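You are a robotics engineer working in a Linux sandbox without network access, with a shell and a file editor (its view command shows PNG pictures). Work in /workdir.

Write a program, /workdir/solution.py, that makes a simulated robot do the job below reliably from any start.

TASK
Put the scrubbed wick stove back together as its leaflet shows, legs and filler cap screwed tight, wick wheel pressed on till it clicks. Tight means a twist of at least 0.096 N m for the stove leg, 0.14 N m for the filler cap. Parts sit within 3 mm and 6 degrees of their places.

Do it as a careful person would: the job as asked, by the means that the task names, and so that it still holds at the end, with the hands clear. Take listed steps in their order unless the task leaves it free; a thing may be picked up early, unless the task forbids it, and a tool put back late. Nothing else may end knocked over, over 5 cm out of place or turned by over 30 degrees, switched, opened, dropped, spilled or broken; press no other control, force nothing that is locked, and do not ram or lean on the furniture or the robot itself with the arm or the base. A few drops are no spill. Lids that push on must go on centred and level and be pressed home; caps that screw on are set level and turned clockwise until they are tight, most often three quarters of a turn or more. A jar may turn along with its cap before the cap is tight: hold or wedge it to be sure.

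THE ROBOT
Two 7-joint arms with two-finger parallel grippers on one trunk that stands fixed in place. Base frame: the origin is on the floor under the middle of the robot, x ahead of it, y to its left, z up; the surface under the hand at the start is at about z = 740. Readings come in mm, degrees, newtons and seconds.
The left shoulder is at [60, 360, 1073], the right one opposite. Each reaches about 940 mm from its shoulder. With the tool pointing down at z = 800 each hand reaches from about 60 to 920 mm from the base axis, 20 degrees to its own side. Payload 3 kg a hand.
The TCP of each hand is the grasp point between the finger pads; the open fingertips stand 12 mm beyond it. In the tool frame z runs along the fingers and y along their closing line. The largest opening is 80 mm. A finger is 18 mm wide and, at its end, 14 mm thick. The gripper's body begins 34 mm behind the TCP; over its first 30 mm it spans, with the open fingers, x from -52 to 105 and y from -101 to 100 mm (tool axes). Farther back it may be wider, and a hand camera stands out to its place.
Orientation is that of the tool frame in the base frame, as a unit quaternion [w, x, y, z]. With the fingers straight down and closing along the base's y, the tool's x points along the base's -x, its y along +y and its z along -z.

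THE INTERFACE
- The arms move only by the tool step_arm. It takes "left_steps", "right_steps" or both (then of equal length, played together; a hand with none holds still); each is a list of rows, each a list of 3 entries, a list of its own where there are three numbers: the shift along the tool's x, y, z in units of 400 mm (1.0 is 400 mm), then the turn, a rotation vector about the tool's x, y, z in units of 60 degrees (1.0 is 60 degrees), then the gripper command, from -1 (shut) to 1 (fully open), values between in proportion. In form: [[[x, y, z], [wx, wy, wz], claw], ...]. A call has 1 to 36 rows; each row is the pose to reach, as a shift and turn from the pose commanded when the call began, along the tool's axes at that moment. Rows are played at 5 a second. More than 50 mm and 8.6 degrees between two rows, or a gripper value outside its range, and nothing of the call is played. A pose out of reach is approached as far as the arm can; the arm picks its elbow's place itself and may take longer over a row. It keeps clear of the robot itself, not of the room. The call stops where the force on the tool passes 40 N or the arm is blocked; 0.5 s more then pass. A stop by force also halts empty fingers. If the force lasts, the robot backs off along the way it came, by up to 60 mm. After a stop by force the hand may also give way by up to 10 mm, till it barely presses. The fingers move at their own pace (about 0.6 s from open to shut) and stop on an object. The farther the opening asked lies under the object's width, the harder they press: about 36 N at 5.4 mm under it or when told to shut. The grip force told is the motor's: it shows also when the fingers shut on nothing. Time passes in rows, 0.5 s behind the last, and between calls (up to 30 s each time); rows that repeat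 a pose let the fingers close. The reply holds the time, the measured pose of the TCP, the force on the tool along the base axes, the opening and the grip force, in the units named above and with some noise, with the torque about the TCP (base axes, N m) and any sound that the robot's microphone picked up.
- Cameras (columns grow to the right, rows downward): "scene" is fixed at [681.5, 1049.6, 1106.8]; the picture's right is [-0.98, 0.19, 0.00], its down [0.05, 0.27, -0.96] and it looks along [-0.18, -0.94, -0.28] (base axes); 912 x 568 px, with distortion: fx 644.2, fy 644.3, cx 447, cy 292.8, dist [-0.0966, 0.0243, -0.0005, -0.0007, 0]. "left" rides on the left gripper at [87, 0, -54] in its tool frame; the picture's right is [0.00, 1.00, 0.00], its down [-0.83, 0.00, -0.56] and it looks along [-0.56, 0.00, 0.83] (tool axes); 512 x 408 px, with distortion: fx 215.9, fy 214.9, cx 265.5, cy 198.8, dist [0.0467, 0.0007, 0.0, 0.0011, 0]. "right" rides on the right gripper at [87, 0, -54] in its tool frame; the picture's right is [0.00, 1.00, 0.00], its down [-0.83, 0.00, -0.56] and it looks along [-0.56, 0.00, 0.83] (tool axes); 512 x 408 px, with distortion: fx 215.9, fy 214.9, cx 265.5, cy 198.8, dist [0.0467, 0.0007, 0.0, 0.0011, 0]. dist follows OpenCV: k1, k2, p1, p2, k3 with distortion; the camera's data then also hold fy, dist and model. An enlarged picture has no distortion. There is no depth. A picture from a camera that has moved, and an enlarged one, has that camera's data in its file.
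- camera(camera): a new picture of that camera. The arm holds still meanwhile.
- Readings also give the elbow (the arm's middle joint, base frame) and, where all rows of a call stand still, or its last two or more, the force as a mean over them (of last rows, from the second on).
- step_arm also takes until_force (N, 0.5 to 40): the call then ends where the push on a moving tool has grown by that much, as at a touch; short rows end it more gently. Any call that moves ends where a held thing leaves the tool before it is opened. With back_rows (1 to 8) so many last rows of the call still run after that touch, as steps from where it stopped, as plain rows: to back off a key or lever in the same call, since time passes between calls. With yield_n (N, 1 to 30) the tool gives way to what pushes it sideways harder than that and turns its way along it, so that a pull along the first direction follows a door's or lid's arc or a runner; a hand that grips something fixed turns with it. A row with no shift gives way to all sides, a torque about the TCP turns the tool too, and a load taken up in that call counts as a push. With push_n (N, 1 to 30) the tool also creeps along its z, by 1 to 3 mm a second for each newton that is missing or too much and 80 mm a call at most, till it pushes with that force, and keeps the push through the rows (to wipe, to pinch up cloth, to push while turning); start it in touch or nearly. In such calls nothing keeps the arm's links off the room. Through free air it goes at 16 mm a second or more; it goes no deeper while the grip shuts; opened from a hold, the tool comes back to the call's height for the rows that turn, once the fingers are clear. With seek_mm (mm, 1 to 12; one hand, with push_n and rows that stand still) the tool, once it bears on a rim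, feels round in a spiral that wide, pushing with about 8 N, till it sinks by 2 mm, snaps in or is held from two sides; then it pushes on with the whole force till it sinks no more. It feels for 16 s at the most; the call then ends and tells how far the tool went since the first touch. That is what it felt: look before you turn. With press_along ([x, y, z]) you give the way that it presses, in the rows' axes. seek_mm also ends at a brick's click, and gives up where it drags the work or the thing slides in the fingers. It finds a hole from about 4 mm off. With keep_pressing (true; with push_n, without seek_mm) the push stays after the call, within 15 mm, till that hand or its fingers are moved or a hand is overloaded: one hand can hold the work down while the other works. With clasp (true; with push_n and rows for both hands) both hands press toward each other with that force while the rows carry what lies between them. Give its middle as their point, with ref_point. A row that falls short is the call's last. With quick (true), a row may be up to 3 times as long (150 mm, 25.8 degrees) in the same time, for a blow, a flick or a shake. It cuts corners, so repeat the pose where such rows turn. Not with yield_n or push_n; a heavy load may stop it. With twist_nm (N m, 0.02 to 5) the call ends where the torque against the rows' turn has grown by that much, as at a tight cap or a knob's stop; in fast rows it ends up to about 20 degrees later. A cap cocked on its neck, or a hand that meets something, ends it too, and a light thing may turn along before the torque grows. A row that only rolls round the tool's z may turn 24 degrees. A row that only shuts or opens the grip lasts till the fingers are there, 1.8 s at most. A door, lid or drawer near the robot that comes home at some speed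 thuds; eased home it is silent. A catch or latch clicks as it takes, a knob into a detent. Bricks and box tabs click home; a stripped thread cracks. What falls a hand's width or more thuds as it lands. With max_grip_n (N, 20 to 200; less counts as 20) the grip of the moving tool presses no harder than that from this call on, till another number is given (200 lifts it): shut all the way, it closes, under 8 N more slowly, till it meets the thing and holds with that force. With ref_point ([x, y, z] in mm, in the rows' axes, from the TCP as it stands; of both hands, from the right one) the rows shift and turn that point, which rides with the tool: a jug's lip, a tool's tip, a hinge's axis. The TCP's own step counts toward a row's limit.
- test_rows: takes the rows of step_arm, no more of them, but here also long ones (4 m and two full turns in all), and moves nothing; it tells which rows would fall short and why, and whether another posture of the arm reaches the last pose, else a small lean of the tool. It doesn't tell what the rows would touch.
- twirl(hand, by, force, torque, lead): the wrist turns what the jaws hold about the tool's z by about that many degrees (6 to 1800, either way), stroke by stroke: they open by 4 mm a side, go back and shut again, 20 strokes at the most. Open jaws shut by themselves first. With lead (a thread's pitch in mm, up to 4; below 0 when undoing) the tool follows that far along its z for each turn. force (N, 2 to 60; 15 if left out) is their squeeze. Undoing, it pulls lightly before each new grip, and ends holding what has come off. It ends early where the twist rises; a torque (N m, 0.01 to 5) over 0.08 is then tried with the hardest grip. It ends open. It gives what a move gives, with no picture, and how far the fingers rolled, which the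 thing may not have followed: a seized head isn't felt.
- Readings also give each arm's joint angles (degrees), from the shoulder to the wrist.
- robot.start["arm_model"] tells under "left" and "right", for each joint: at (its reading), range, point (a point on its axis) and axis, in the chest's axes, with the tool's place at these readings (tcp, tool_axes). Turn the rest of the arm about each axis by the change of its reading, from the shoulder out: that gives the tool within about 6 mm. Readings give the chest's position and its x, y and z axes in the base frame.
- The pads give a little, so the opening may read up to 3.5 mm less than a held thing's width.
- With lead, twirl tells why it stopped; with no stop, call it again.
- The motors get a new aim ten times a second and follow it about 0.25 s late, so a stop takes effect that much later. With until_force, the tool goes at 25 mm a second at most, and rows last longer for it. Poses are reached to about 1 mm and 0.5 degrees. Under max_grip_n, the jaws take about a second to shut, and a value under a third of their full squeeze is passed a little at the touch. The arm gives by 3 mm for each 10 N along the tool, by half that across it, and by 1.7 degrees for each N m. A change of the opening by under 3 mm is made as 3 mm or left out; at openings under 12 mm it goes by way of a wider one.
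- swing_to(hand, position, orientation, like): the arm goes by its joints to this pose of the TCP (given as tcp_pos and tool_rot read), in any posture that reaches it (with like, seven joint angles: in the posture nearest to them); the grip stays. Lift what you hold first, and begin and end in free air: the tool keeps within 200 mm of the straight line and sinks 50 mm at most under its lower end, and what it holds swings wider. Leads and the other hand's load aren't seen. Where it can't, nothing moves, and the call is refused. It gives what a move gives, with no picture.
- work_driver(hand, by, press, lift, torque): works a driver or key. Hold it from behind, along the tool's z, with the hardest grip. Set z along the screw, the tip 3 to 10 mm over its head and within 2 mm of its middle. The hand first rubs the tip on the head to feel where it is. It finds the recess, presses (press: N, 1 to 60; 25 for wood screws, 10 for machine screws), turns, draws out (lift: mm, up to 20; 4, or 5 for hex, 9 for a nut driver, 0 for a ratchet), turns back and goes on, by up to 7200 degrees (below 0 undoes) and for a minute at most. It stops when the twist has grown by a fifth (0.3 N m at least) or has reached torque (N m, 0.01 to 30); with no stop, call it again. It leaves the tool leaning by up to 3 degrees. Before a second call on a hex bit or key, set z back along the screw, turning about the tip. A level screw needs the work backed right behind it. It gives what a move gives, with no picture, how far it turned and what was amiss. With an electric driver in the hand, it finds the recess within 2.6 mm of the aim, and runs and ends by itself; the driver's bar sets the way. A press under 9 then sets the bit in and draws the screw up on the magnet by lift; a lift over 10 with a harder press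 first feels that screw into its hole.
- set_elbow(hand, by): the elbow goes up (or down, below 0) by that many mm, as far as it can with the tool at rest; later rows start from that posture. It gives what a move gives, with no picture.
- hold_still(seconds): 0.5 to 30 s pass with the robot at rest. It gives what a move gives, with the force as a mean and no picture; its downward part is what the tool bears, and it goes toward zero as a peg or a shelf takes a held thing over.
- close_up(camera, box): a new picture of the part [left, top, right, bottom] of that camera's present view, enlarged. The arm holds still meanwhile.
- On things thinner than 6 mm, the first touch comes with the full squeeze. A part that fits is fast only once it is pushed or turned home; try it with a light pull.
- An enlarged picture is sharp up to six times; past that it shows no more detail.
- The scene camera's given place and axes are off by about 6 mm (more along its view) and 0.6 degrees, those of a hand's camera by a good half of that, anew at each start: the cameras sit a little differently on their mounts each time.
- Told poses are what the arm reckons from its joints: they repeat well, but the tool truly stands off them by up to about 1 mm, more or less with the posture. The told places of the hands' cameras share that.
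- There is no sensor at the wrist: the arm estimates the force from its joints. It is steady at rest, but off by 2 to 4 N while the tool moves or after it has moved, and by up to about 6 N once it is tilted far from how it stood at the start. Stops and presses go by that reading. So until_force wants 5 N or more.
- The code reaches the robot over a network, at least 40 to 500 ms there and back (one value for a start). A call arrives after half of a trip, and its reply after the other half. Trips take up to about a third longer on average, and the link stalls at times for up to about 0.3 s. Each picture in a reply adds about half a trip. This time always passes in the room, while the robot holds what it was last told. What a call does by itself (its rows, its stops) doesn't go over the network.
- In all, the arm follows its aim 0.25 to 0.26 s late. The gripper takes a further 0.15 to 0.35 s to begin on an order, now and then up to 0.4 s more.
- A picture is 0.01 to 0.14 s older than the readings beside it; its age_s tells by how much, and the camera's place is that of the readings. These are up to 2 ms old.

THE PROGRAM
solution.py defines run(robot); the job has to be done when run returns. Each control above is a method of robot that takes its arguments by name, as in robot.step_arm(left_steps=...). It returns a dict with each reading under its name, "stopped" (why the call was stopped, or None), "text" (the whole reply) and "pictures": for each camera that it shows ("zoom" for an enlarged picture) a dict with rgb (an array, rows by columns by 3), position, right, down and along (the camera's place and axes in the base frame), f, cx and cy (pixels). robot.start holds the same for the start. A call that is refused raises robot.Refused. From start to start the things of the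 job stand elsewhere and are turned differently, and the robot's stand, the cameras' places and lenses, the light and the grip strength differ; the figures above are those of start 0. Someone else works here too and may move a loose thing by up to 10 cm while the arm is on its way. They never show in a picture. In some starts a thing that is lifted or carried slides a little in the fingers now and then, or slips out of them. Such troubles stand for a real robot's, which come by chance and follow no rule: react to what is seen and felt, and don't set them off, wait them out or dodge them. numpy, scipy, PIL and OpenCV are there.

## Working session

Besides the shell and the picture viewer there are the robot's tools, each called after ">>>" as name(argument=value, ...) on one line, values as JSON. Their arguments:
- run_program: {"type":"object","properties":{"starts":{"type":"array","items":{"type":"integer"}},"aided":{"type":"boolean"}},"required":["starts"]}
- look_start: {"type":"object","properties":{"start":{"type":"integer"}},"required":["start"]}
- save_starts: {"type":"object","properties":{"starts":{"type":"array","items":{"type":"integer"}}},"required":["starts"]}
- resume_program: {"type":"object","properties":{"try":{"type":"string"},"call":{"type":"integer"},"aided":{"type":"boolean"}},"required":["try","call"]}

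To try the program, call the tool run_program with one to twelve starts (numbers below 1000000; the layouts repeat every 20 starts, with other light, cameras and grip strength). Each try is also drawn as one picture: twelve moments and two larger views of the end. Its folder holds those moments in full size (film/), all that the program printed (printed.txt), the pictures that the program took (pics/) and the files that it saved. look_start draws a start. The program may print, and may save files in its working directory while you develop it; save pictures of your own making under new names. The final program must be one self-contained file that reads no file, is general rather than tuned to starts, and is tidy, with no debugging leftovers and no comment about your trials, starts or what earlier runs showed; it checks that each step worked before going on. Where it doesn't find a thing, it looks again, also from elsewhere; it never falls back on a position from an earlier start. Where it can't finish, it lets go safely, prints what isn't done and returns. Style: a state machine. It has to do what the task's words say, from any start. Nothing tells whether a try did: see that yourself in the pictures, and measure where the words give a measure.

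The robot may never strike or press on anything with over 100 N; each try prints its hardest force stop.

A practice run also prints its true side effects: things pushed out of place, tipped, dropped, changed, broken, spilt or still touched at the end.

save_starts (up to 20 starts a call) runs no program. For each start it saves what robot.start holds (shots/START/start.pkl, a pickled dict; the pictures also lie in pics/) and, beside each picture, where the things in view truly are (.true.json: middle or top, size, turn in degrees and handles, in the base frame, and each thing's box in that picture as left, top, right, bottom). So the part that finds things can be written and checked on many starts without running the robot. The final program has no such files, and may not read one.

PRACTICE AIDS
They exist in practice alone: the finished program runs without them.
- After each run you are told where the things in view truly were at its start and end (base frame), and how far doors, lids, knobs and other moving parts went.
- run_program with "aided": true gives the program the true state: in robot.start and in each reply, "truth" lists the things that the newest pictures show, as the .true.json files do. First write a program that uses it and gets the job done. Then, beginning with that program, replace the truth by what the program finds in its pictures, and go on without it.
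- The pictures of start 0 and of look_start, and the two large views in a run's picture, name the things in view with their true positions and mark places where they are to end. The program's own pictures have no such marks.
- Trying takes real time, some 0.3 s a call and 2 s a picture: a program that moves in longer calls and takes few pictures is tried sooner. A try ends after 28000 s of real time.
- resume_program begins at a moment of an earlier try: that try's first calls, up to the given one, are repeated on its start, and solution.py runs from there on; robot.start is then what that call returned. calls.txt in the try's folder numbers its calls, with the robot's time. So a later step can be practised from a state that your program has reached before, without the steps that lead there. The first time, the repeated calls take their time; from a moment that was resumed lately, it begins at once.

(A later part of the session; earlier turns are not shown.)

```bash
cd /workdir && cat src/30_vision.py
```

```text
# --------------------------------------------------------------------------------------- vision


# Ranges of log(red / blue), log(green^2 / (red * blue)) and brightness, with the mat taken as white.
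TINTS = {"blue": ((-9, -0.5), (-0.4, 0.4), (0.1, 9)), "red": ((0.5, 9), (-9, -0.4), (0.15, 9)),
         "brass": ((0.3, 9), (0.17, 9), (0.25, 9)), "green": ((-9, 0.25), (0.25, 9), (0.05, 9)),
         "black": ((-0.4, 0.4), (-0.3, 0.25), (0, 0.42)), "steel": ((-0.35, -0.06), (-0.2, 0.1), (0.5, 9)),
         "grey": ((-0.05, 0.25), (-0.1, 0.12), (0.1, 0.68)), "white": ((-0.08, 0.14), (-0.1, 0.12), (0.6, 9)),
         "wick": ((-0.15, 0.22), (-0.15, 0.2), (0.45, 9)), "glossy": ((-0.4, 0.4), (-0.3, 0.25), (-9, 0.42))}
MISTAKEN = {"black": ["grey"], "grey": ["black", "glossy"], "glossy": ["black", "grey", "steel"]}


class View:
    """A picture without distortion, and the pose of the hand that took it."""

    def __init__(self, picture, tool, mount, opening, white):
        self.rgb = picture["rgb"]
        self.smooth = cv2.GaussianBlur(self.rgb.astype(np.float32), (0, 0), 0.8)
        self.focal, self.centre = picture["f"], np.array([picture["cx"], picture["cy"]])
        self.tool, self.mount, self.opening, self.white = tool, mount, opening, white
        self.masks = {}

    @property
    def camera(self):
        return self.tool @ self.mount

    @property
    def eye(self):
        return self.camera[:3, 3]

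    def project(self, points):
        q = apply(inverse(self.camera), points)
        return self.focal * q[..., :2] / np.maximum(q[..., 2:], 1) + self.centre

    def ray(self, pixel):
        return unit(self.camera[:3, :3] @ np.append((np.asarray(pixel) - self.centre) / self.focal, 1))

    def on_plane(self, pixel, z):
        ray = self.ray(pixel)
        return self.eye + ray * (z - self.eye[2]) / ray[2]

    def pixels_per_mm(self, point):
        return self.focal / max(apply(inverse(self.camera), point)[2], 1)

    def inside(self, pixels, margin=3):
        size = np.array(self.rgb.shape[1::-1])
        return ((pixels >= margin) & (pixels <= size - 1 - margin)).all(-1)

    def outline(self, shape, T, screens=()):
        """Visible edge points of a shape at T: in its own frame, in pixels, and their normals."""
        own, tangents = shape.edges(apply(inverse(T), self.eye))
        points = apply(T, own)
        pixels = self.project(points)
        along = self.project(points + 0.1 * tangents @ T[:3, :3].T) - pixels
        normals = along[:, ::-1] * (1, -1) / (np.linalg.norm(along, axis=1, keepdims=True) + 1e-9)
        seen = self.inside(pixels) & ~behind_fingers(self, points)
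        seen[seen] = ~screened(points[seen], self.eye, screens)
        return own[seen], pixels[seen], normals[seen]

    def mask(self, tint):
        if tint not in self.masks:
            balanced = self.smooth / self.white
            balanced = balanced / np.percentile(balanced.max(2), 80) + 0.025
            red, green, blue = np.moveaxis(balanced, 2, 0)
            traits = [np.log(red / blue), np.log(green ** 2 / (red * blue)), balanced.max(2)]
            if tint == "brass":     # shaded wood leans the same way, but less and over wide areas
                traits[1] -= np.clip(ndimage.grey_opening(cv2.blur(traits[1], (5, 5)), 15), 0, 0.35)
            if tint == "glossy":    # black with bluish highlights
                traits[2] -= 3 * np.clip(-traits[0] - 0.02, 0, 0.1)
            inside = [(low <= trait) & (trait <= high) for trait, (low, high) in zip(traits, TINTS[tint])]
            self.masks[tint] = np.all(inside, 0).astype(np.float32)
        return self.masks[tint]

    def unclaimed(self, tint, things):
        """The mask of a tint, without the pixels that known things of a like tint cover."""
        mask = self.mask(tint).copy()
        for thing in things:
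            if thing.kind.tint in [tint, *MISTAKEN.get(tint, [])]:
                pixels = self.project(apply(thing.pose, thing.shape.surface))
                free = np.ones_like(mask)
                columns, rows = np.round(pixels[self.inside(pixels, 0)]).astype(int).T
                free[rows, columns] = 0
                mask *= cv2.erode(free, np.ones((2 * int(min(self.pixels_per_mm(thing.middle), 12)) + 3,) * 2))
        return mask

    def sample(self, image, pixels):
        """The image's values at an array of pixels of any shape."""
        flat = pixels.reshape(-1, 2).astype(np.float32)
        rows = np.pad(flat, ((0, 256 - len(flat) % 256), (0, 0))).reshape(-1, 256, 2)
        values = cv2.remap(image, rows, None, cv2.INTER_LINEAR, borderMode=cv2.BORDER_REPLICATE)
        return values.reshape(-1, *image.shape[2:])[:len(flat)].reshape(pixels.shape[:-1] + image.shape[2:])


def screened(points, eye, screens):
    """Whether one of the things stands between each point and eye."""
    hidden = np.zeros(len(points), bool)
    rays = points - eye
    rays /= np.linalg.norm(rays, axis=1, keepdims=True)
    for thing in screens:
        aside = np.linalg.norm(np.cross(rays, thing.middle - eye), axis=1)
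        near = aside < np.hypot(thing.shape.radius, thing.shape.height / 2)
        if near.any():
            back = inverse(thing.pose)
            hidden[near] |= thing.shape.hides(apply(back, points[near]), apply(back, eye))
    return hidden


def white_of(views):
    """The colour of the mat, which is the palest large thing in the views."""
    colours = np.vstack([view.smooth.reshape(-1, 3) for view in views])
    paleness = colours.min(1)
    low, high = np.percentile(paleness, (72, 92))
    return np.median(colours[(low <= paleness) & (paleness <= high)], 0)


def finger_boxes(opening):
    """Opposite corners of the boxes that make up the two fingers, in the tool frame."""
    layers = [(9, 0, 14, -7, 12), (9.5, 6, 19, -13, -7), (10, 10, 23, -19, -13), (10.5, 11, 26, -34, -19)]
    return [((-half, min(ys), z0), (half, max(ys), z1))
            for half, inner, outer, z0, z1 in layers for side in (-1, 1)
            for ys in [(side * (opening / 2 + inner), side * (opening / 2 + outer))]]


def behind_fingers(view, points, margin=1.2):
    """Whether the fingers of the hand that took the view cover each point."""
    boxes = np.array(finger_boxes(view.opening))
    eye = view.mount[:3, 3]
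    rays = apply(inverse(view.tool), points) - eye
    rays = np.where(abs(rays) < 1e-6, 1e-6, rays)
    a, b = (boxes[:, :1] - margin - eye) / rays, (boxes[:, 1:] + margin - eye) / rays
    enter, leave = np.minimum(a, b).max(2), np.maximum(a, b).min(2)
    return ((enter < leave) & (enter < 1.05)).any(0)


def match_edges(view, shape, T, reach, screens=()):
    """For each model edge point, the picture's edge within reach pixels along its normal."""
    own, pixels, normals = view.outline(shape, T, screens)
    if len(own) == 0:
        return own, pixels, normals, np.zeros(0), np.zeros(0)
    steps = np.arange(-reach - 1, reach + 1.01, 0.5)
    across = pixels[:, None] + normals[:, None] * steps[:, None]
    along = (normals[:, ::-1] * (-1, 1))[:, None]
    profile = sum(view.sample(view.smooth, across + k * along) for k in (-1.5, 0, 1.5)) / 3
    slope = np.linalg.norm(profile[:, 2:] - profile[:, :-2], axis=2)
    peak = (slope[:, 1:-1] >= slope[:, 2:]) & (slope[:, 1:-1] > slope[:, :-2])
    merit = peak * np.sqrt(slope[:, 1:-1]) * np.exp(-0.5 * (steps[2:-2] / (0.6 * reach)) ** 2)
    best, rows = merit.argmax(1) + 1, np.arange(len(own))
    before, strength, after = slope[rows, best - 1], slope[rows, best], slope[rows, best + 1]
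    fraction = np.clip(0.5 * (before - after) / np.minimum(before - 2 * strength + after, -1e-6), -0.5, 0.5)
    offset = steps[best + 1] + 0.5 * fraction
    return own, pixels + normals * offset[:, None], normals, offset, strength * (merit.max(1) > 0)


def edge_equations(view, T, match, tolerance):
    """Misses in pixels, their weights, the points, and how the misses grow as the points move."""
    own, found, normals, _, strength = match
    points = apply(T, own)
    q = apply(inverse(view.camera), points)
    miss = ((view.project(points) - found) * normals).sum(1)
    slope = np.column_stack([normals, -(normals * q[:, :2]).sum(1) / q[:, 2]]) * view.focal / q[:, 2:]
    weight = np.clip((strength - 1.5) / 5, 0, 1) / (1 + (miss / tolerance) ** 2)
    return miss, weight, points, slope @ view.camera[:3, :3].T


def twist_columns(points, slope, frame):
    """Derivatives of the misses by a shift along and a turn about the axes of a frame."""
    R = frame[:3, :3]
    return np.hstack([slope @ R, np.radians(np.cross(points - frame[:3, 3], slope) @ R)])


def fit(views, shape, T, spread, reach=3.0, frame=None, screens=()):
    """Refines a pose on the edges in the views, from up to reach mm away.

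    spread tells how far the pose may be off: along, then about the axes of the frame.
    """
    middle = apply(T, shape.middle)
    frame = placed(T, middle) if frame is None else frame
    prior = np.diag(1 / np.maximum(spread, 1e-3) ** 2)
    twist, start = np.zeros(6), T
    scale = [view.pixels_per_mm(middle) for view in views]
    for share in (1, 0.7, 0.5, 0.3, 0.15, 0):
        reaches = [np.clip(share * reach * s, 2, 30) for s in scale]
        matches = [match_edges(view, shape, T, r, screens) for view, r in zip(views, reaches)]
        for _ in range(3):
            H, g = prior.copy(), prior @ twist
            for view, match, r in zip(views, matches, reaches):
                miss, weight, points, slope = edge_equations(view, T, match, max(0.6, r / 4))
                J = twist_columns(points, slope, frame)
                H += 0.2 * (J.T * weight) @ J
                g += 0.2 * (J.T * weight) @ miss
            twist -= np.linalg.solve(H, g)
            T = frame @ pose(twist[:3], twist[3:]) @ inverse(frame) @ start
    return pose(T[:3, 3], turn_of(T))


def support(views, shape, T, screens=(), slack=0.5):
    """The share of the shape's visible edges that the views confirm to within slack mm."""
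    votes = []
    for view in views:
        pixels = max(1.3, slack * view.pixels_per_mm(apply(T, shape.middle)))
        *_, offset, strength = match_edges(view, shape, T, 2 * pixels, screens)
        votes += list(np.clip((strength - 1.5) / 3, 0, 1) * (abs(offset) < pixels))
    return np.mean(votes) if len(votes) >= 20 else 0.0


def measure_in_hand(view, kind, held):
    """The pose in the tool frame of a part that was last held so; None if it is gone."""
    twist = 1.5 if kind.period or kind.grip.offset else 0

    def attempt(start, spread):
        T = fit([view], kind.shape, view.tool @ start, spread, 2.5, view.tool)
        return support([view], kind.shape, T), inverse(view.tool) @ T

    share, best = attempt(held, (1.2, 0.5, 0.6, 1.5, 2.5, twist))
    if share < 0.65:
        down = -view.tool[2, :3] * (1, 0, 1)
        slid = max((attempt(pose(down * slip, EY * turn) @ held, (2, 0.5, 2, 3, 5, twist))
                    for slip in (0, 3, 6, 10) for turn in (-20, -10, 0, 10, 20)), key=lambda result: result[0])
        if slid[0] > share + 0.12:
            share, best = slid
    return best if share > 0.35 else None


def slide(view, shape, T, reach, screens=()):
    """The level shift of T, within reach mm, that lays its outline best on the picture's edges."""
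    own, pixels, normals = view.outline(shape, T, screens)
    if len(own) < 20:
        return T, 0.0
    keep = slice(None, None, max(1, len(own) // 150))
    points, normals = apply(T, own[keep]), normals[keep]
    step = max(1.5 / view.pixels_per_mm(points.mean(0)), reach / 30)
    blurred = cv2.GaussianBlur(view.smooth, (0, 0), 0.5 * step * view.pixels_per_mm(points.mean(0)))
    line = np.arange(-reach, reach + step / 2, step)
    shifts = np.array([(x, y, 0) for x in line for y in line])
    pixels = view.project(points + shifts[:, None])
    contrast = np.linalg.norm(view.sample(blurred, pixels + normals) - view.sample(blurred, pixels - normals), axis=2)
    merit = (np.sqrt(np.minimum(contrast, 40)) * view.inside(pixels)).mean(1)
    return pose(shifts[merit.argmax()]) @ T, merit.max()


def calibrate_mount(views, poses):
    """The camera's mount and the tank's pose that reconcile the tank poses fitted view by view."""
    turn = max(range(0, 360, 60), key=lambda turn: sum(
        support([view], TANK.shape, T @ spin(turn), slack=1.5) for view, T in zip(views, poses)))
    poses = [fit([view], TANK.shape, T @ spin(turn), (5, 5, 8, 0.5, 0.5, 2), 2) for view, T in zip(views, poses)]
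    matches = [match_edges(view, TANK.shape, T, 2) for view, T in zip(views, poses)]
    tank = pose(poses[0][:3, 3], EZ * heading(poses[0][:3, 0]))
    mount, drift = views[0].mount, np.zeros(12)
    prior = np.diag(1 / np.array([50, 50, 50, 0.01, 0.01, 10, 4, 4, 4, 0.4, 0.4, 0.4]) ** 2)
    for tolerance in (30, 10, 3, 1, 0.6, 0.6):
        H, g = prior.copy(), prior @ drift
        for view, match in zip(views, matches):
            miss, weight, points, slope = edge_equations(view, tank, match, tolerance)
            J = np.hstack([twist_columns(points, slope, tank), -twist_columns(points, slope, view.camera)])
            H += 0.05 * (J.T * weight) @ J
            g += 0.05 * (J.T * weight) @ miss
        change = -np.linalg.solve(H, g)
        drift += change
        tank, mount = tank @ pose(change[:3], change[3:6]), mount @ pose(change[6:9], change[9:])
        for view in views:
            view.mount = mount
    return mount, tank


def plan_view(view, image, z, corner, size, step):
    """The image as it lies on the level plane at z: rows run along x, columns along y."""
    x, y = np.meshgrid(*(corner[k] + step * np.arange(int(size[k] / step)) for k in (0, 1)), indexing="ij")
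    pixels = view.project(np.stack([x, y, np.full(x.shape, z)], -1))
    return view.sample(image, pixels), view.inside(pixels, 1)


def rough_tank(view, z):
    """Middle of the largest green disc at height z, or None where there is none of the tank's size."""
    corner, step = view.eye[:2] - (400, 600), 3.0
    plan, seen = plan_view(view, view.smooth, z, corner, (900, 1200), step)
    green = (plan[..., 1] > 1.25 * plan[..., 0] + 3) & (plan[..., 1] > 1.1 * plan[..., 2]) & seen
    green = ndimage.binary_fill_holes(ndimage.binary_closing(green, iterations=3))
    depth = ndimage.distance_transform_edt(green) * step
    if depth.max() < 0.9 * TANK.shape.radius:
        return None
    return np.append(corner + step * np.array(np.unravel_index(depth.argmax(), depth.shape)), z)
```

```bash
cd /workdir && cat src/32_bench.py src/35_kinematics.py
```

```text
# ---------------------------------------------------------------------------------------- bench


TABLE_HEIGHT = 740.0
LEAFLET_GAP = 55        # the leaflet leans back from this far behind the mat
WALL_GAP = 195          # a wall runs this far right of the mat
SILL_GAP = 150          # and, along the mat's front half, a window sill this far
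PERCHED = 0.75          # the trust in a part that seems to lie on or in another
SURE = 0.7              # the likeness at which a search looks no further


class Relief:
    """The height of everything on the bench, in cells of a millimetre."""

    def __init__(self, corner, heights):
        self.corner, self.heights = corner, heights

    def cells(self, points):
        return tuple(np.clip(points[..., k] - self.corner[k] + 0.5, 0, self.heights.shape[k] - 1).astype(int)
                     for k in (0, 1))

    def under(self, points):
        return self.heights[self.cells(points)]

    def with_things(self, things):
        heights = self.heights.copy()
        for thing in things:
            points = apply(thing.pose, thing.shape.surface)
            np.maximum.at(heights, self.cells(points), points[:, 2].astype(np.float32))
        return Relief(self.corner, heights)

    def widened(self, *margins):
        """A relief with a layer for each margin, in which everything is wider by that much."""
        brushes = [cv2.getStructuringElement(cv2.MORPH_ELLIPSE if margin < 12 else cv2.MORPH_RECT, (2 * margin + 1,) * 2)
                   for margin in margins]
        return Relief(self.corner, np.dstack([cv2.dilate(self.heights, brush) for brush in brushes]))

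    def gaps(self, points, poses):
        """For each pose and layer, how high above the relief the lowest of the points stays."""
        return np.array([(placed_points[:, 2:] - self.under(placed_points).reshape(len(points), -1)).min(0)
                         for T in poses for placed_points in [apply(T, points)]])

    def resting(self, shape, T, shifts):
        """The level shifts of T, each given the height that sets the shape down on the relief."""
        points = apply(T, shape.hull) + shifts[:, None] * (1, 1, 0)
        return np.column_stack([shifts[:, :2], (self.under(points) - points[..., 2]).max(1)])


class Stove:
    """The tank and what is seated on it, as one shape in the tank's frame."""

    middle = EZ * TANK_TOP

    def __init__(self, tank, things):
        self.parts = [Thing(thing.kind, inverse(tank.pose) @ thing.pose) for thing in things if thing.seated]

    def edges(self, eye):
        points, tangents = [], []
        for part in self.parts:
            own, along = part.shape.edges(apply(inverse(part.pose), eye))
            points.append(apply(part.pose, own))
            tangents.append(along @ part.pose[:3, :3].T)
        points, tangents = np.vstack(points), np.vstack(tangents)
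        seen = ~screened(points, eye, self.parts)
        return points[seen], tangents[seen]


class Bench:
    """The table with its mat, the tank, and the things as they were last seen."""

    def __init__(self, tank, views):
        self.tank = Thing(TANK, tank, seated=True)
        self.things = [self.tank]
        self.level = tank[2, 3]
        corner, size = np.round(tank[:2, 3]) - (350, 750), (900, 1500)
        votes = sum(np.prod(plan_view(view, view.mask("white"), self.level, corner, size, 1), 0) for view in views)
        pale = cv2.morphologyEx((votes > 0.9).astype(np.uint8), cv2.MORPH_OPEN, np.ones((21, 21)))
        pale |= Relief(corner, np.zeros(size, np.float32)).with_things(self.things).heights > 0
        labels = ndimage.label(pale)[0]
        counts = [(labels == labels[350, 750]).sum(axis) for axis in (1, 0)]
        self.mat = corner + np.transpose([np.flatnonzero(count > 0.3 * count.max())[[0, -1]] for count in counts])
        self.lay_out()

    def lay_out(self):
        """The ground that things rest on, and the room that the hands keep out of."""
        corner = self.mat[0] - 300
        (front, right), (back, left) = (self.mat - corner).astype(int)
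        heights = np.full((back + 300, left + 300), self.level - MAT_THICKNESS, np.float32)
        heights[front:back + 1, right:left + 1] = self.level
        self.ground = Relief(corner, cv2.erode(heights, np.ones((9, 9))))
        rows, columns = np.indices(heights.shape, np.float32)
        leaflet = np.clip(1.7 * (rows - back - LEAFLET_GAP), 0, 280)
        wall = columns < right - np.where(rows < (front + back) / 2 + 20, SILL_GAP, WALL_GAP)
        self.room = Relief(corner, np.float32(heights + leaflet + 900 * wall))

    def others(self, thing):
        return [other for other in self.things if other is not thing]

    def spots(self, step):
        """A grid over the mat and the table around it."""
        return grid_over(*(self.mat + [(-70, -190), (60, 190)]), step)

    def track_stove(self, views, screens, reach=0):
        """Moves the stove to where the views show it, up to reach mm away; returns whether they do."""
        stove = Stove(self.tank, self.things)

        def attempt(T):
            T = fit(views, stove, T, (1.5, 1.5, 0, 0, 0, 0.5), 2.5, screens=screens)
            return support(views, stove, T, screens, 1.0), T

        share, best = attempt(self.tank.pose)
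        if reach and share < 0.7:
            view = min(views, key=lambda view: np.linalg.norm(view.project(self.tank.middle) - view.centre))
            starts = [self.tank.pose @ spin(yaw) for yaw in np.linspace(-reach, reach, 9) / 4]
            T, _ = max((slide(view, stove, T, reach, screens) for T in starts), key=lambda hit: hit[1])
            moved = attempt(fit(views, stove, T, (6, 6, 0, 0, 0, 4), 2 + reach / 25, screens=screens))
            if moved[0] > share + 0.12:
                share, best = moved
        if share < 0.45:
            return False
        for thing, part in zip([thing for thing in self.things if thing.seated], stove.parts):
            thing.pose = best @ part.pose
        return True

    def anchor(self, view, screens):
        """Corrects the place of a view by the stove, so that it measures from there."""
        T = fit([view], Stove(self.tank, self.things), self.tank.pose, (1, 1, 1, 0, 0, 0), 1.5, screens=screens)
        view.tool = self.tank.pose @ inverse(T) @ view.tool

    def grounded(self, views, thing):
        """The pose of a thing with the depth that follows from its resting on the ground, if it does."""
        gap = self.ground.gaps(thing.shape.hull, [thing.pose])[0, 0]
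        if abs(gap) > 3:
            return thing.pose
        return fit(views, thing.shape, raised(thing.pose, -gap), (2, 2, 0, 0, 0, 0), 2, pose(thing.middle), self.others(thing))


def grid_over(low, high, step):
    x, y = np.meshgrid(np.arange(low[0], high[0], step), np.arange(low[1], high[1], step))
    return np.column_stack([x.ravel(), y.ravel(), np.zeros(x.size)])


def turns_at(kind, tilt):
    """The orientations to try for a kind of part that rests at a tilt."""
    shape = kind.shape
    sweep = max(shape.height / 2, shape.radius) * np.sin(np.radians(tilt))
    headings = np.linspace(0, 360, int(np.clip(1.3 * sweep, 8, 60)) if sweep > 1 else 1, endpoint=False)
    return [spin(angle) @ pose(turn=EY * tilt) for angle in headings]


def painted(kind, T):
    """Points of a part that show its tint; steel shows it only where it faces up."""
    points = apply(T, kind.shape.painted)
    return points[points[:, 2] > points[:, 2].max() - 15] if kind.tint == "steel" else points


def best_two(scores):
    """The mean of the two best views' scores."""
    return np.sort(scores, 0)[-2:].mean(0)


def contrast_merit(view, shape, T, shifts):
    """How well the outline lies on the picture's edges, for each shift of T."""
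    merit = np.zeros(len(shifts))
    tiles = shifts[:, :2] // 100 @ (1, 1000)
    for tile in np.unique(tiles):
        chosen = tiles == tile
        there = pose(shifts[chosen].mean(0)) @ T
        own, _, normals = view.outline(shape, there)
        if len(own) >= 20:
            keep = np.linspace(0, len(own) - 1, 48).astype(int)
            pixels = view.project(apply(T, own[keep]) + shifts[chosen, None])
            across = normals[keep] * max(1.5, 1.2 * view.pixels_per_mm(there[:3, 3]))
            contrast = view.sample(view.smooth, pixels + across) - view.sample(view.smooth, pixels - across)
            merit[chosen] = np.sqrt(np.minimum(np.linalg.norm(contrast, axis=2) / 50, 1)).mean(1)
    return merit


def guesses(views, masks, kind, tilt, ground, relief, spots):
    """Poses at which a part would rest on the relief and match the views, the likeliest first."""
    turns = [placed(T, -painted(kind, T).mean(0)) for T in turns_at(kind, tilt)]
    centres = spots + EZ * (relief.under(spots) - apply(turns[0], kind.shape.hull)[:, 2].min())[:, None]
    span = np.linalg.norm(painted(kind, turns[0]), axis=1).min() + 6
    near = []
    for view, mask in zip(views, masks):
        gap, at = cv2.distanceTransform((mask == 0).astype(np.uint8), cv2.DIST_L2, 3), view.project(centres)
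        near.append((view.sample(gap, at) < span * view.pixels_per_mm(centres.mean(0))) & view.inside(at, 0))
    likely = best_two(near) >= (0.5 if kind.wick else 1)
    found = []
    for T in turns:
        shifts = relief.resting(kind.shape, T, spots[likely])
        merit = np.zeros((len(views), len(shifts)))
        for row, view, mask, shown in zip(merit, views, masks, np.array(near)[:, likely]):
            at = view.project(painted(kind, T) + shifts[shown, None])
            row[shown] = (view.sample(mask, at) * view.inside(at)).mean(1)
        merit *= np.where(shifts[:, 2] > ground.resting(kind.shape, T, shifts)[:, 2] + 5, PERCHED ** 2, 1)
        colour = best_two(merit)
        keep = np.argsort(-colour)[:min(6000 // len(turns) + 100, (colour > 0.25).sum())]
        merit, shifts = np.sqrt(merit[:, keep]), shifts[keep]
        for row, view in zip(merit, views):
            row[row > 0] *= contrast_merit(view, kind.shape, T, shifts[row > 0])
            if kind.wick:
                row *= 0.3 + 0.7 * view.sample(view.mask("wick"), view.project(apply(T, EZ * kind.wick) + shifts))
        found += [(value, T, shift) for value, shift in zip(best_two(merit), shifts)]
    return (pose(shift) @ T for _, T, shift in sorted(found, key=lambda entry: -entry[0]))


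def refine(views, kind, T, screens, lean, reach):
    """Fits a part that is near T, letting it lean by about so many degrees."""
    shape = kind.shape
    across = unit(np.cross(EZ, T[:3, 2] + 1e-3 * EX))
    frame = pose(apply(T, shape.middle), EZ * heading(across))
    turns = (lean / 3, 0, lean) if abs(T[2, 2]) < 0.1 else (lean, lean, 2 * lean * abs(T[:2, 2]).max())
    T = fit(views, shape, T, (6, 6, 2.5 if lean else 1.5, *turns), reach, frame, screens)
    if kind.period:
        yaws = np.arange(-kind.period / 2, kind.period / 2, 2.5)
        T = max((T @ spin(yaw) for yaw in yaws), key=lambda T: support(views, shape, T, screens, 1.0))
        T = fit(views, shape, T, (3, 3, 1.5, lean, lean, 3), 2.5, screens=screens)
    return T


def likeness(views, masks, kind, T, screens):
    """How well the views confirm a part by its edges, its colour and its standing out, from 0 to 1."""
    shape, scores = kind.shape, []
    for view, mask in zip(views, masks):
        points = painted(kind, T)
        pixels = view.project(points)
        seen = view.inside(pixels) & ~screened(points, view.eye, screens) & ~behind_fingers(view, points)
        if seen.mean() > 0.3:
            halo = view.project(apply(T, shape.halo[shape.beside(shape.halo, apply(inverse(T), view.eye))]))
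            wick = view.sample(view.mask("wick"), view.project(apply(T, [EZ * kind.wick])))[0] if kind.wick else 1
            scores.append((support([view], shape, T, screens, 0.9), view.sample(mask, pixels[seen]).mean(), wick,
                           view.sample(mask, halo).sum() / max(len(halo), 1)))
    if not scores:
        return 0.0
    edges, colour, wick, halo = np.transpose(scores)
    doubt = 1 if len(scores) >= min(2, len(views)) else 0.6
    return float(doubt * edges.mean() * np.sqrt((colour.max() + best_two(colour)) / 2 * (0.3 + 0.7 * wick.mean())
                                                * min(1.2 - halo.mean(), 1)))


def settle(views, masks, kind, T, screens, reach=3.5):
    """The part that the views show near T; it is taken as upright unless it clearly leans."""
    shares = [view.inside(view.project(painted(kind, T))).mean() for view in views]
    near = [views[k] for k in np.argsort(shares)[-4:] if shares[k] > 0]
    options = [(refine(near, kind, T, screens, 10, reach), 0.9 if T[2, 2] > 0.9 else 1.0)]
    if T[2, 2] > 0.97:
        upright = turned(T, swing(T[:3, 2], EZ), apply(T, kind.shape.points.mean(0)))
        options.append((refine(near, kind, upright, screens, 0, reach), 1.0))
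    elif abs(T[2, 2]) < 0.5:
        options.append((refine(near, kind, turned(T, EZ * 180, painted(kind, T).mean(0)), screens, 10, reach), 1.0))
    things = [Thing(kind, T, trust * likeness(views, masks, kind, T, screens)) for T, trust in options]
    return max(things, key=lambda thing: thing.likeness)


def search(views, kind, bench, known, spots, count):
    """The things of a kind that the views show at the spots, beside the known ones; the best first."""
    shape, relief, found = kind.shape, bench.ground.with_things(known), []
    for rank, tilt in enumerate(kind.tilts):
        sure = [thing for thing in found if thing.likeness > SURE]
        if rank > 1 and len(sure) >= count:
            break
        masks, tried = [view.unclaimed(kind.tint, known + sure[:count - 1]) for view in views], []
        for T in guesses(views, masks, kind, tilt, bench.ground, relief, spots):
            middle = apply(T, shape.middle)
            axes = [axis for at, axis in tried if np.linalg.norm(at - middle) < max(shape.radius, 15)]
            if len(axes) < 3 and all(angle_between(axis, T[:3, 2]) > 15 for axis in axes):
                tried.append((middle, T[:3, 2]))
                thing = settle(views, masks, kind, T, known)
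                enclosed = any(np.linalg.norm((thing.middle - other.middle)[:2]) < other.shape.radius - shape.radius
                               for other in known if other.kind is not SOCKET)
                if enclosed or abs(bench.ground.gaps(shape.hull, [thing.pose])[0, 0]) > 6:
                    thing.likeness *= PERCHED
                found = distinct(found + [thing])
                if len(tried) > 2 * max(count - len(sure), 0) + 2:
                    break
    return found


def distinct(things):
    """The best of the things, without those that overlap a better one."""
    kept, cores = [], np.zeros((0, 3))
    for thing in sorted(things, key=lambda thing: -thing.likeness):
        core = apply(thing.pose, np.outer(np.linspace(0.1, 0.9, 7), 2 * thing.shape.middle))
        if (np.linalg.norm(core[:, None] - cores, axis=2) > 1.7 * thing.shape.radius).all():
            kept.append(thing)
            cores = np.vstack([cores, core])
    return kept


# ----------------------------------------------------------------------------------- kinematics


class Chain:
    """The joints of one arm, to foresee its posture at a pose of the tool."""

    EASY = np.array([0, 10, 0, 110, 0, 65, -45.0])              # elbow up, wrist in the middle of its range
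    STIFFNESS = np.array([0.1, 0.1, 1, 0.1, 0.6, 0.1, 0.05])    # how dear each joint's way from there is

    def __init__(self, start, side):
        model = start["arm_model"][side]
        chest = pose(start["chest position"])
        chest[:3, :3] = np.transpose(start["chest axes"])
        self.zero, self.range = np.array(model["at"]), np.array(model["range"])
        self.range[3, 0] = 36       # the arm is all but stretched there
        self.points = apply(chest, model["point"])
        self.axes = np.array([unit(axis) for axis in model["axis"]]) @ chest[:3, :3].T
        tool = pose(model["tcp"])
        tool[:3, :3] = Rotation.from_matrix(np.transpose(model["tool_axes"])).as_matrix()
        self.tool = chest @ tool

    def forward(self, joints):
        """For rows of joint angles: the tool's poses, and a point on and the direction of each axis."""
        T = np.tile(np.eye(4), (len(joints), 1, 1))
        points, axes = [], []
        for point, axis, angle in zip(self.points, self.axes, (joints - self.zero).T):
            points.append(T[:, :3, :3] @ point + T[:, :3, 3])
            axes.append(T[:, :3, :3] @ axis)
            step = np.tile(np.eye(4), (len(joints), 1, 1))
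            step[:, :3, :3] = Rotation.from_rotvec(np.outer(angle, axis), degrees=True).as_matrix()
            step[:, :3, 3] = point - step[:, :3, :3] @ point
            T = T @ step
        return T @ self.tool, np.stack(points, 1), np.stack(axes, 1)

    def solve(self, goals):
        """The easiest joint angles for each goal, and how far (mm or degrees) they fall short of it."""
        goals = np.asarray(goals)
        joints = np.tile(self.EASY, (len(goals), 1))
        reach = goals[:, :2, 3] - self.points[0, :2]
        bearing = np.degrees(np.arctan2(reach[:, 1], reach[:, 0]))
        joints[:, 0] = bearing * np.sign(self.axes[0, 2])
        joints[:, 6] += wrap((yaw_of(goals) - bearing) * np.sign(self.axes[6, 2]) - self.EASY[6])
        for pull in [0.3] * 12 + [0] * 4:
            tools, points, axes = self.forward(joints)
            turn = Rotation.from_matrix(goals[:, :3, :3] @ tools[:, :3, :3].transpose(0, 2, 1)).as_rotvec(degrees=True)
            miss = np.hstack([(goals[:, :3, 3] - tools[:, :3, 3]) / 5, turn])
            J = np.concatenate([np.radians(np.cross(axes, tools[:, None, :3, 3] - points)) / 5, axes], 2)
            H = J @ J.transpose(0, 2, 1) + 0.002 * np.eye(7)
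            g = J @ miss[..., None] + 0.002 * pull * (self.STIFFNESS * (self.EASY - joints))[..., None]
            step = np.linalg.solve(H, g)[..., 0]
            step /= np.maximum(abs(step).max(1, keepdims=True) / 25, 1)
            joints = np.clip(joints + step, self.range[:, 0] + 6, self.range[:, 1] - 6)
        return joints, abs(miss * (5, 5, 5, 1, 1, 1)).max(1)
```

```bash
cd /workdir && cat src/40_arm.py src/50_plan.py
```

```text
# ------------------------------------------------------------------------------------------ arm


class Trouble(Exception):
    """A step did not go as it should."""


class Arm:
    """One arm with its gripper and its camera."""

    def __init__(self, robot, side):
        self.robot, self.side = robot, side
        self.sign = 1 if side == "left" else -1
        self.chain = Chain(robot.start, side)
        self.lens = robot.start["pictures"][side]
        along = unit([-0.5616, 0, 0.8274])
        self.told_mount = pose((87, 0, -54))
        self.told_mount[:3, :3] = np.column_stack([EY, np.cross(along, EY), along])
        self.mount, self.white = self.told_mount, np.ones(3, np.float32)
        self.calibrated = False
        self.claw = 1.0
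        self.sounds = ""
        self.read(robot.start)

    def read(self, reply):
        w, x, y, z = reply[self.side + "_tool_rot"]
        self.tool = pose(reply[self.side + "_tcp_pos"], Rotation.from_quat([x, y, z, w]).as_rotvec(degrees=True))
        self.opening = reply[self.side + "_gripper_width"]
        self.joints = np.array(reply[self.side + "_joint angles"])
        self.force = np.array(reply[self.side + "_contact_force"])
        self.sounds += " ".join(re.findall("heard:.*", reply["text"]))
        return reply

    def rows(self, poses):
        steps = [inverse(self.tool) @ T for T in poses]
        return {self.side + "_steps": [[(s[:3, 3] / 400).tolist(), (turn_of(s) / 60).tolist(), self.claw]
                                       for s in steps]}

    def play(self, poses, **options):
        """Runs through poses, one row each; returns whether a touch that was asked for ended it."""
        for first in range(0, len(poses), 36):
            stopped = self.read(self.robot.step_arm(**self.rows(poses[first:first + 36]), **options))["stopped"]
            if stopped and "force" in stopped and "until_force" in options:
                return True
            if stopped:
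                raise Trouble(stopped)
        return False

    def unwound(self, T, last_joint):
        """The yaw of a pose, counted on past a half turn as the last joint is."""
        near = heading(T[:3, 3] - self.chain.points[0]) + last_joint * np.sign(self.chain.axes[6, 2])
        return near + wrap(yaw_of(T) - near)

    def route(self, goals, pace=40.0, start=None):
        """Rows through the goals; the hand yaws the way round that its last joint allows."""
        start = self.tool if start is None else start
        joints = self.joints if start is self.tool else self.chain.solve([start])[0][0]
        keys = [np.hstack([start[:3, 3], swing(-EZ, start[:3, 2]), self.unwound(start, joints[6])])]
        for T, joints in zip(goals, self.chain.solve(goals)[0]):
            yaw = keys[-1][6] + wrap(yaw_of(T) - keys[-1][6])
            if abs(yaw - keys[-1][6]) > 10:
                yaw = self.unwound(T, joints[6])
            keys.append(np.hstack([T[:3, 3], swing(-EZ, T[:3, 2]), yaw]))
        rows = []
        for a, b in zip(keys, keys[1:]):
            count = int(max(np.linalg.norm((b - a)[:3]) / pace, np.linalg.norm((b - a)[3:]) / 7)) + 1
            rows += [pose(k[:3], k[3:6]) @ hand_pose((0, 0, 0), k[6]) for k in np.linspace(a, b, count + 1)[1:]]
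        return rows

    def can_follow(self, goals):
        rows = self.route(goals)
        stride = len(rows) // 35 + 1
        return "fall short" not in self.robot.test_rows(**self.rows(rows[::-stride][::-1]))["text"]

    def drawn_in(self, goal):
        """The goal, shifted level toward the shoulder as far as it takes to reach it."""
        inward = unit((self.chain.points[0] - goal[:3, 3]) * (1, 1, 0))
        goals = [pose(inward * shift) @ goal for shift in range(0, 300, 20)]
        return goals[np.argmax(self.chain.solve(goals)[1] < 1)]

    def go(self, *goals, pace=40.0):
        self.play(self.route(goals, pace) + [goals[-1]])
        miss = inverse(goals[-1]) @ self.tool
        if np.linalg.norm(miss[:3, 3]) > 8 or np.linalg.norm(turn_of(miss)) > 4:
            raise Trouble(f"the {self.side} arm fell short")

    def feel(self, goal, force, pace=5.0):
        """Goes slowly to the goal; returns whether something pushed back with that force first."""
        return self.play(self.route([goal], pace) + [goal], until_force=force)

    def creep(self, goal):
        """Goes slowly to a goal with nothing in the way."""
        if self.feel(goal, 12):
            raise Trouble(f"the {self.side} hand met something")

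    def seek(self, reach, force):
        """Presses straight down and feels round for a way in."""
        self.read(self.robot.step_arm(**self.rows([self.tool] * 3), push_n=force, seek_mm=reach,
                                      press_along=(-self.tool[2, :3]).tolist()))

    def lift_elbow(self):
        """Raises the elbow, which swings out little by little as the arm follows rows."""
        postures = np.vstack([self.joints, self.chain.solve([self.tool])[0]])
        now, easy = self.chain.forward(postures)[1][:, 3]
        if np.linalg.norm(easy - now) > 40 and easy[2] > now[2]:
            self.read(self.robot.set_elbow(hand=self.side, by=float(easy[2] - now[2] + 5)))

    def unwind(self):
        """Goes by the joints into the easiest posture; the tool needs free air for it."""
        easy = self.chain.solve([self.tool])[0][0]
        if abs(easy - self.joints).max() > 25:
            x, y, z, w = Rotation.from_matrix(self.tool[:3, :3]).as_quat()
            self.read(self.robot.swing_to(hand=self.side, position=self.tool[:3, 3].tolist(),
                                          orientation=[w, x, y, z], like=easy.tolist()))

    def twirl(self, angle, torque, pitch):
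        """Turns what the jaws hold along a thread; returns whether the twist rose to the torque."""
        reply = self.robot.twirl(hand=self.side, by=angle, force=15, torque=torque, lead=pitch * np.sign(angle))
        self.read(reply)
        self.aim_jaws(self.opening)
        return "torque asked" in (reply["stopped"] or "")

    def aim_jaws(self, opening):
        """Sets the opening that the next rows ask for."""
        self.claw = float(np.clip(opening / 40 - 1, -1, 1))

    def set_jaws(self, opening):
        self.aim_jaws(opening)
        self.play([self.tool] * 4)

    def aimed(self, point, distance, yaw, pitch):
        """The tool pose that puts the point in the middle of the picture."""
        T = hand_pose((0, 0, 0), yaw, pitch)
        return placed(T, point - apply(T @ self.mount, EZ * distance))

    def shoot(self, box):
        height, width = self.lens["rgb"].shape[:2]
        box = np.clip(np.round(box), 0, (width, height, width, height)).astype(int).tolist()
        picture = self.robot.close_up(camera=self.side, box=box)["pictures"]["zoom"]
        axes = np.column_stack([picture["right"], picture["down"], picture["along"]])
        tool = self.tool.copy()
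        tool[:3, :3] = Rotation.from_matrix(axes @ self.told_mount[:3, :3].T).as_matrix()
        return View(picture, tool, self.mount, self.opening, self.white)

    def overview(self):
        """The widest picture that the fingers stay out of."""
        f, cx, cy = self.lens["f"], self.lens["cx"], self.lens["cy"]
        return self.shoot((cx - 0.78 * f, cy - 0.92 * f, cx + 0.78 * f, cy + 0.32 * f))

    def look(self, points, margin):
        """An enlarged picture that holds the points and margin mm around them."""
        q = apply(inverse(self.tool @ self.mount), np.atleast_2d(points))
        flat = q[:, :2] / np.maximum(q[:, 2:], 10)
        flat *= 1 + self.lens["dist"][0] * (flat ** 2).sum(1, keepdims=True)
        pixels = self.lens["f"] * flat + (self.lens["cx"], self.lens["cy"])
        border = margin * self.lens["f"] / np.maximum(q[:, 2:], 10)
        size = np.array(self.lens["rgb"].shape[1::-1])
        low, high = np.clip((pixels - border).min(0), 0, size), np.clip((pixels + border).max(0), 0, size)
        half = size * max(((high - low) / size).max(), 1 / 6) / 2
        middle = np.clip((low + high) / 2, half, size - half)
        return self.shoot(np.concatenate([middle - half, middle + half]))


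# ------------------------------------------------------------------------------------- planning


def box_points(boxes, step):
    """Points on the faces of boxes that are given by opposite corners."""
    points = []
    for low, high in boxes:
        axes = [np.linspace(a, b, int((b - a) / step) + 2) for a, b in zip(low, high)]
        grid = np.stack(np.meshgrid(*axes), -1).reshape(-1, 3)
        points.append(grid[((grid == low) | (grid == high)).any(1)])
    return np.vstack(points)


def finger_points(opening):
    return box_points(finger_boxes(opening), 3.5)


HAND_BODY = box_points([
    ((-23, -101, -45), (23, 101, -34)), ((-31, -102, -150), (31, 102, -45)),        # the gripper's housing
    ((-52, -16, -78), (-28, 16, -43)), ((-44, -44, -200), (44, 44, -107)),          # its plug; the wrist
    ((67, -13, -82), (106, 13, -49)), ((31, -8, -100), (70, 8, -70))], 9)           # the camera and its stalk
HAND_SWEEP = np.vstack([circle(0, 0, -34, radius, 24) for radius in (50, 106)])      # the housing as it rolls
FOREARM_BALL = np.vstack([[(0, 0, -40)], circle(0, 0, -28, 28, 8), circle(0, 0, 0, 40, 8)])
WRIST_OFFSET = 75       # the forearm's shell stands out this far along the axis of the sixth joint
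MARGINS = np.array([1, 3, 6, 10, 20])
BARRED = 1000.0         # the cost of what can't be done
DETOUR = 9.0            # the cost of setting a part down on the mat to take it anew
EASY_REACH = 660        # parts are set down no farther ahead, where there is room
STEEPEST = 62           # the most that a hand may lean
PITCHES = range(-150, 151, 15)      # between the fingers and the axis of a part
UPRIGHT_PITCHES = range(-60, 61, 15)
AWKWARD = 18            # the cost of a plan above which other ways are weighed
GRASP_ROOM = 10         # by how much the jaws are wider than the part when they come down


@dataclass
class Plan:
    """How a part gets from where it is to where it is set down."""
    cost: float
    arm: Arm
    grasp: np.ndarray           # the tool's pose at the pick
    held: np.ndarray            # the part's pose in the tool frame
    width: float                # of the part between the pads
    target: np.ndarray          # the part's pose where it is let go
    homeward: bool              # whether that is its place on the stove

    @property
    def release(self):
        return self.target @ inverse(self.held)

    def resembles(self, other):
        return self.arm is other.arm and all(np.allclose(a[:3, :3], b[:3, :3], atol=0.2) for a, b in (
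            (self.grasp, other.grasp), (self.release, other.release)))


def lean_of(poses):
    return np.degrees(np.arccos(np.clip(-poses[..., 2, 2], -1, 1)))


class Site:
    """Rates poses of a hand that deals with one thing among all the others."""

    def __init__(self, bench, thing=None):
        self.bench, self.thing = bench, thing
        self.relief = bench.room.with_things(bench.others(thing))
        self.layers = self.relief.widened(*MARGINS)

    def crowding(self, poses, opening):
        """The cost of coming straight down to each pose, which grows as things get near."""
        fingers = self.layers.gaps(finger_points(opening), poses) < 0.8
        body = self.layers.gaps(HAND_BODY, poses) < 1 + MARGINS / 2
        return fingers @ (BARRED, 4, 1.5, 0.5, 0) + body @ (0, BARRED, 3, 1, 0.5)

    def strain(self, arm, poses):
        """The cost of each pose to an arm: of joints near their ends, and of its forearm near things."""
        joints, short = arm.chain.solve(poses)
        spare = abs(joints[..., None] - arm.chain.range).min(2)
        _, points, axes = arm.chain.forward(joints)
        forearm = np.linspace(points[:, 3], points[:, 4], 7)
        skin = np.concatenate([forearm, forearm + WRIST_OFFSET * axes[:, 5]])[..., None, :] + FOREARM_BALL
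        low = (skin[..., 2] - self.layers.under(skin)[..., -1]).min((0, 2)) < MARGINS[-1]
        return (BARRED * ((short > 1) | low) + 5 * np.exp(-spare / 14).sum(1) + abs(joints[:, [2, 4]]).sum(1) / 70
                + (lean_of(poses) / 34) ** 3)

    def cost(self, arm, poses, opening):
        poses = np.asarray(poses)
        cost = BARRED * (lean_of(poses) > STEEPEST)
        for rate in (lambda some: self.crowding(some, opening), lambda some: self.strain(arm, some)):
            if (cost < BARRED).any():
                cost[cost < BARRED] += rate(poses[cost < BARRED])
        return cost

    def grasps(self, pitches, endwise):
        """Cost, tool pose, pose in the hand and width for all ways to take hold of the thing."""
        kind, T = self.thing.kind, self.thing.pose
        own = self.bench.ground.with_things([self.thing]).widened(0, 3)
        if not kind.period:
            T = pose(T[:3, 3], EZ * heading(T[:3, 2])) @ pose(turn=EY * self.thing.tilt)
        ways = [(kind.grip, T @ spin(angle), T @ spin(0 if kind.period else angle)) for angle in range(0, 360, 10)]
        if endwise and kind.shape.height < 60:
            across = T @ pose(kind.shape.middle, -90 * EY)
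            ways += [(Grip(kind.shape.height, (-4, 4), (-5,)), across @ spin(angle), T) for angle in (-90, 90)]
        found = []
        for grip, frame, part in ways:
            fingers, line = finger_points(grip.width + GRASP_ROOM), np.outer(np.arange(*grip.band, 0.5), EZ)
            for pitch, tip, offset in product(pitches, grip.tips, {grip.offset, -grip.offset}):
                along, aslant = polar(1, pitch)
                grasp = frame @ hand_pose((0, offset, tip + max(12 * along, -7 * along) + 9 * abs(aslant)), 0, pitch)
                if lean_of(grasp) > STEEPEST or abs(grasp[2, 1]) > 0.2:
                    continue
                gap = min(self.layers.gaps(fingers, [grasp])[0, 0], own.gaps(fingers, [grasp])[0, 0])
                grasp = raised(grasp, max(1.5 - gap, 0))
                x, _, z = apply(inverse(grasp) @ frame, line).T
                contact = 0.5 * ((abs(x) < 7.8) & (abs(z - 2.5) < 8.3)).sum()
                if contact >= 4 and own.gaps(HAND_BODY, [grasp])[0, 1] > 2:
                    cost = 18 / min(contact, 9) + 20 * abs(grasp[2, 1]) + min(abs(pitch), 30) / 20
                    cost += self.crowding([grasp], grip.width + GRASP_ROOM)[0]
                    found.append((cost, grasp, inverse(grasp) @ part, grip.width))
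        return [entry for entry in found if entry[0] < BARRED]

    def within_reach(self, arms):
        """Whether one of the arms can take the thing without much strain."""
        grasps = self.grasps(UPRIGHT_PITCHES, endwise=False)
        costs, poses = np.array([entry[0] for entry in grasps]), np.array([entry[1] for entry in grasps])
        return bool(grasps) and any((costs + self.strain(arm, poses)).min() < AWKWARD for arm in arms)

    def plans(self, arms, targets, pitches, homeward):
        """The ways to bring the thing to one of the targets; the first arm is preferred."""
        grasps, plans, known = self.grasps(pitches, endwise=not homeward), [], {}
        if not grasps or not len(targets):
            return []
        picks = [(cost + strain + 2 * rank + (0 if homeward else DETOUR), arm, *grasp) for rank, arm in enumerate(arms)
                 for (cost, *grasp), strain in zip(grasps, self.strain(arm, np.array([entry[1] for entry in grasps])))]
        for cost, arm, grasp, held, width in sorted(picks, key=lambda pick: pick[0]):
            if cost > min([BARRED] + [plan.cost + 2 for plan in plans]):
                break
            releases, key = targets @ inverse(held), (arm, *np.round(held * (20, 20, 20, 1)).flat)
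            if key not in known:
                known[key] = self.cost(arm, releases, width)
            costs = cost + known[key] + abs(wrap(yaw_of(releases) - yaw_of(grasp))) / 200
            plans += [Plan(costs[k], arm, grasp, held, width, targets[k], homeward)
                      for k in np.argsort(costs)[:2] if costs[k] < BARRED]
        return plans

    def rests(self, tilts):
        """Poses on free parts of the mat in which the thing can be set down."""
        shape = self.thing.shape
        reach = shape.radius + (shape.height / 2 if any(tilts) else 0)
        free = ndimage.distance_transform_edt(abs(self.relief.heights - self.bench.level) < 1)
        spots = grid_over(*self.bench.mat, 10)
        room = np.minimum(Relief(self.relief.corner, free).under(spots) - reach, 60)
        merit = room - np.linalg.norm(spots[:, :2] - self.thing.middle[:2], axis=1) / 15 - BARRED * (room < 5)
        merit -= np.maximum(spots[:, 0] - EASY_REACH, 0) / 2
        poses = []
        while merit.max() > -BARRED / 2 and len(poses) < 3 * 18 * len(tilts):
            spot = spots[merit.argmax()]
            merit -= BARRED * (np.linalg.norm(spots - spot, axis=1) < 120)
            for yaw, tilt in product(range(0, 360, 20), tilts):
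                T = pose(spot, EZ * yaw) @ pose(turn=EY * tilt) @ pose(-shape.middle)
                poses.append(raised(T, self.bench.level + 0.5 - apply(T, shape.hull)[:, 2].min()))
        return np.array(poses)

    def rise(self, points, poses, margin=20):
        """By how much the poses must be raised for the points to clear everything within margin."""
        return -self.layers.gaps(points, poses)[:, list(MARGINS).index(margin)].min()

    def viewpoints(self, arm, floor):
        """Tool poses above floor for two looks at the thing from different sides."""
        shape, T = self.thing.shape, self.thing.pose
        nearest = max(170, 2.6 * shape.radius, 1.6 * shape.height)
        poses = []
        for yaw, pitch in product(range(-180, 180, 20), (-5, 12)):
            for distance in np.arange(nearest, 700, 20):
                view = arm.aimed(self.thing.middle, distance, yaw, pitch)
                if view[2, 3] > floor and self.rise(HAND_SWEEP, [view]) < -60:
                    poses.append(view)
                    break
        poses = np.array(poses)
        eyes = (poses @ arm.mount)[:, :3, 3]
        points = apply(T, shape.points[::3])
        hidden = np.array([screened(points, eye, self.bench.others(self.thing)).mean() for eye in eyes])
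        cost = self.cost(arm, poses, 80) + 8 * hidden + np.linalg.norm(eyes - self.thing.middle, axis=1) / 100
        first = np.argmin(cost + abs(wrap(yaw_of(poses) - yaw_of(arm.tool))) / 100)
        apart = np.array([angle_between(eye - self.thing.middle, eyes[first] - self.thing.middle) for eye in eyes])
        return poses[first], poses[np.argmin(cost + abs(apart - 42) / 6)]
```

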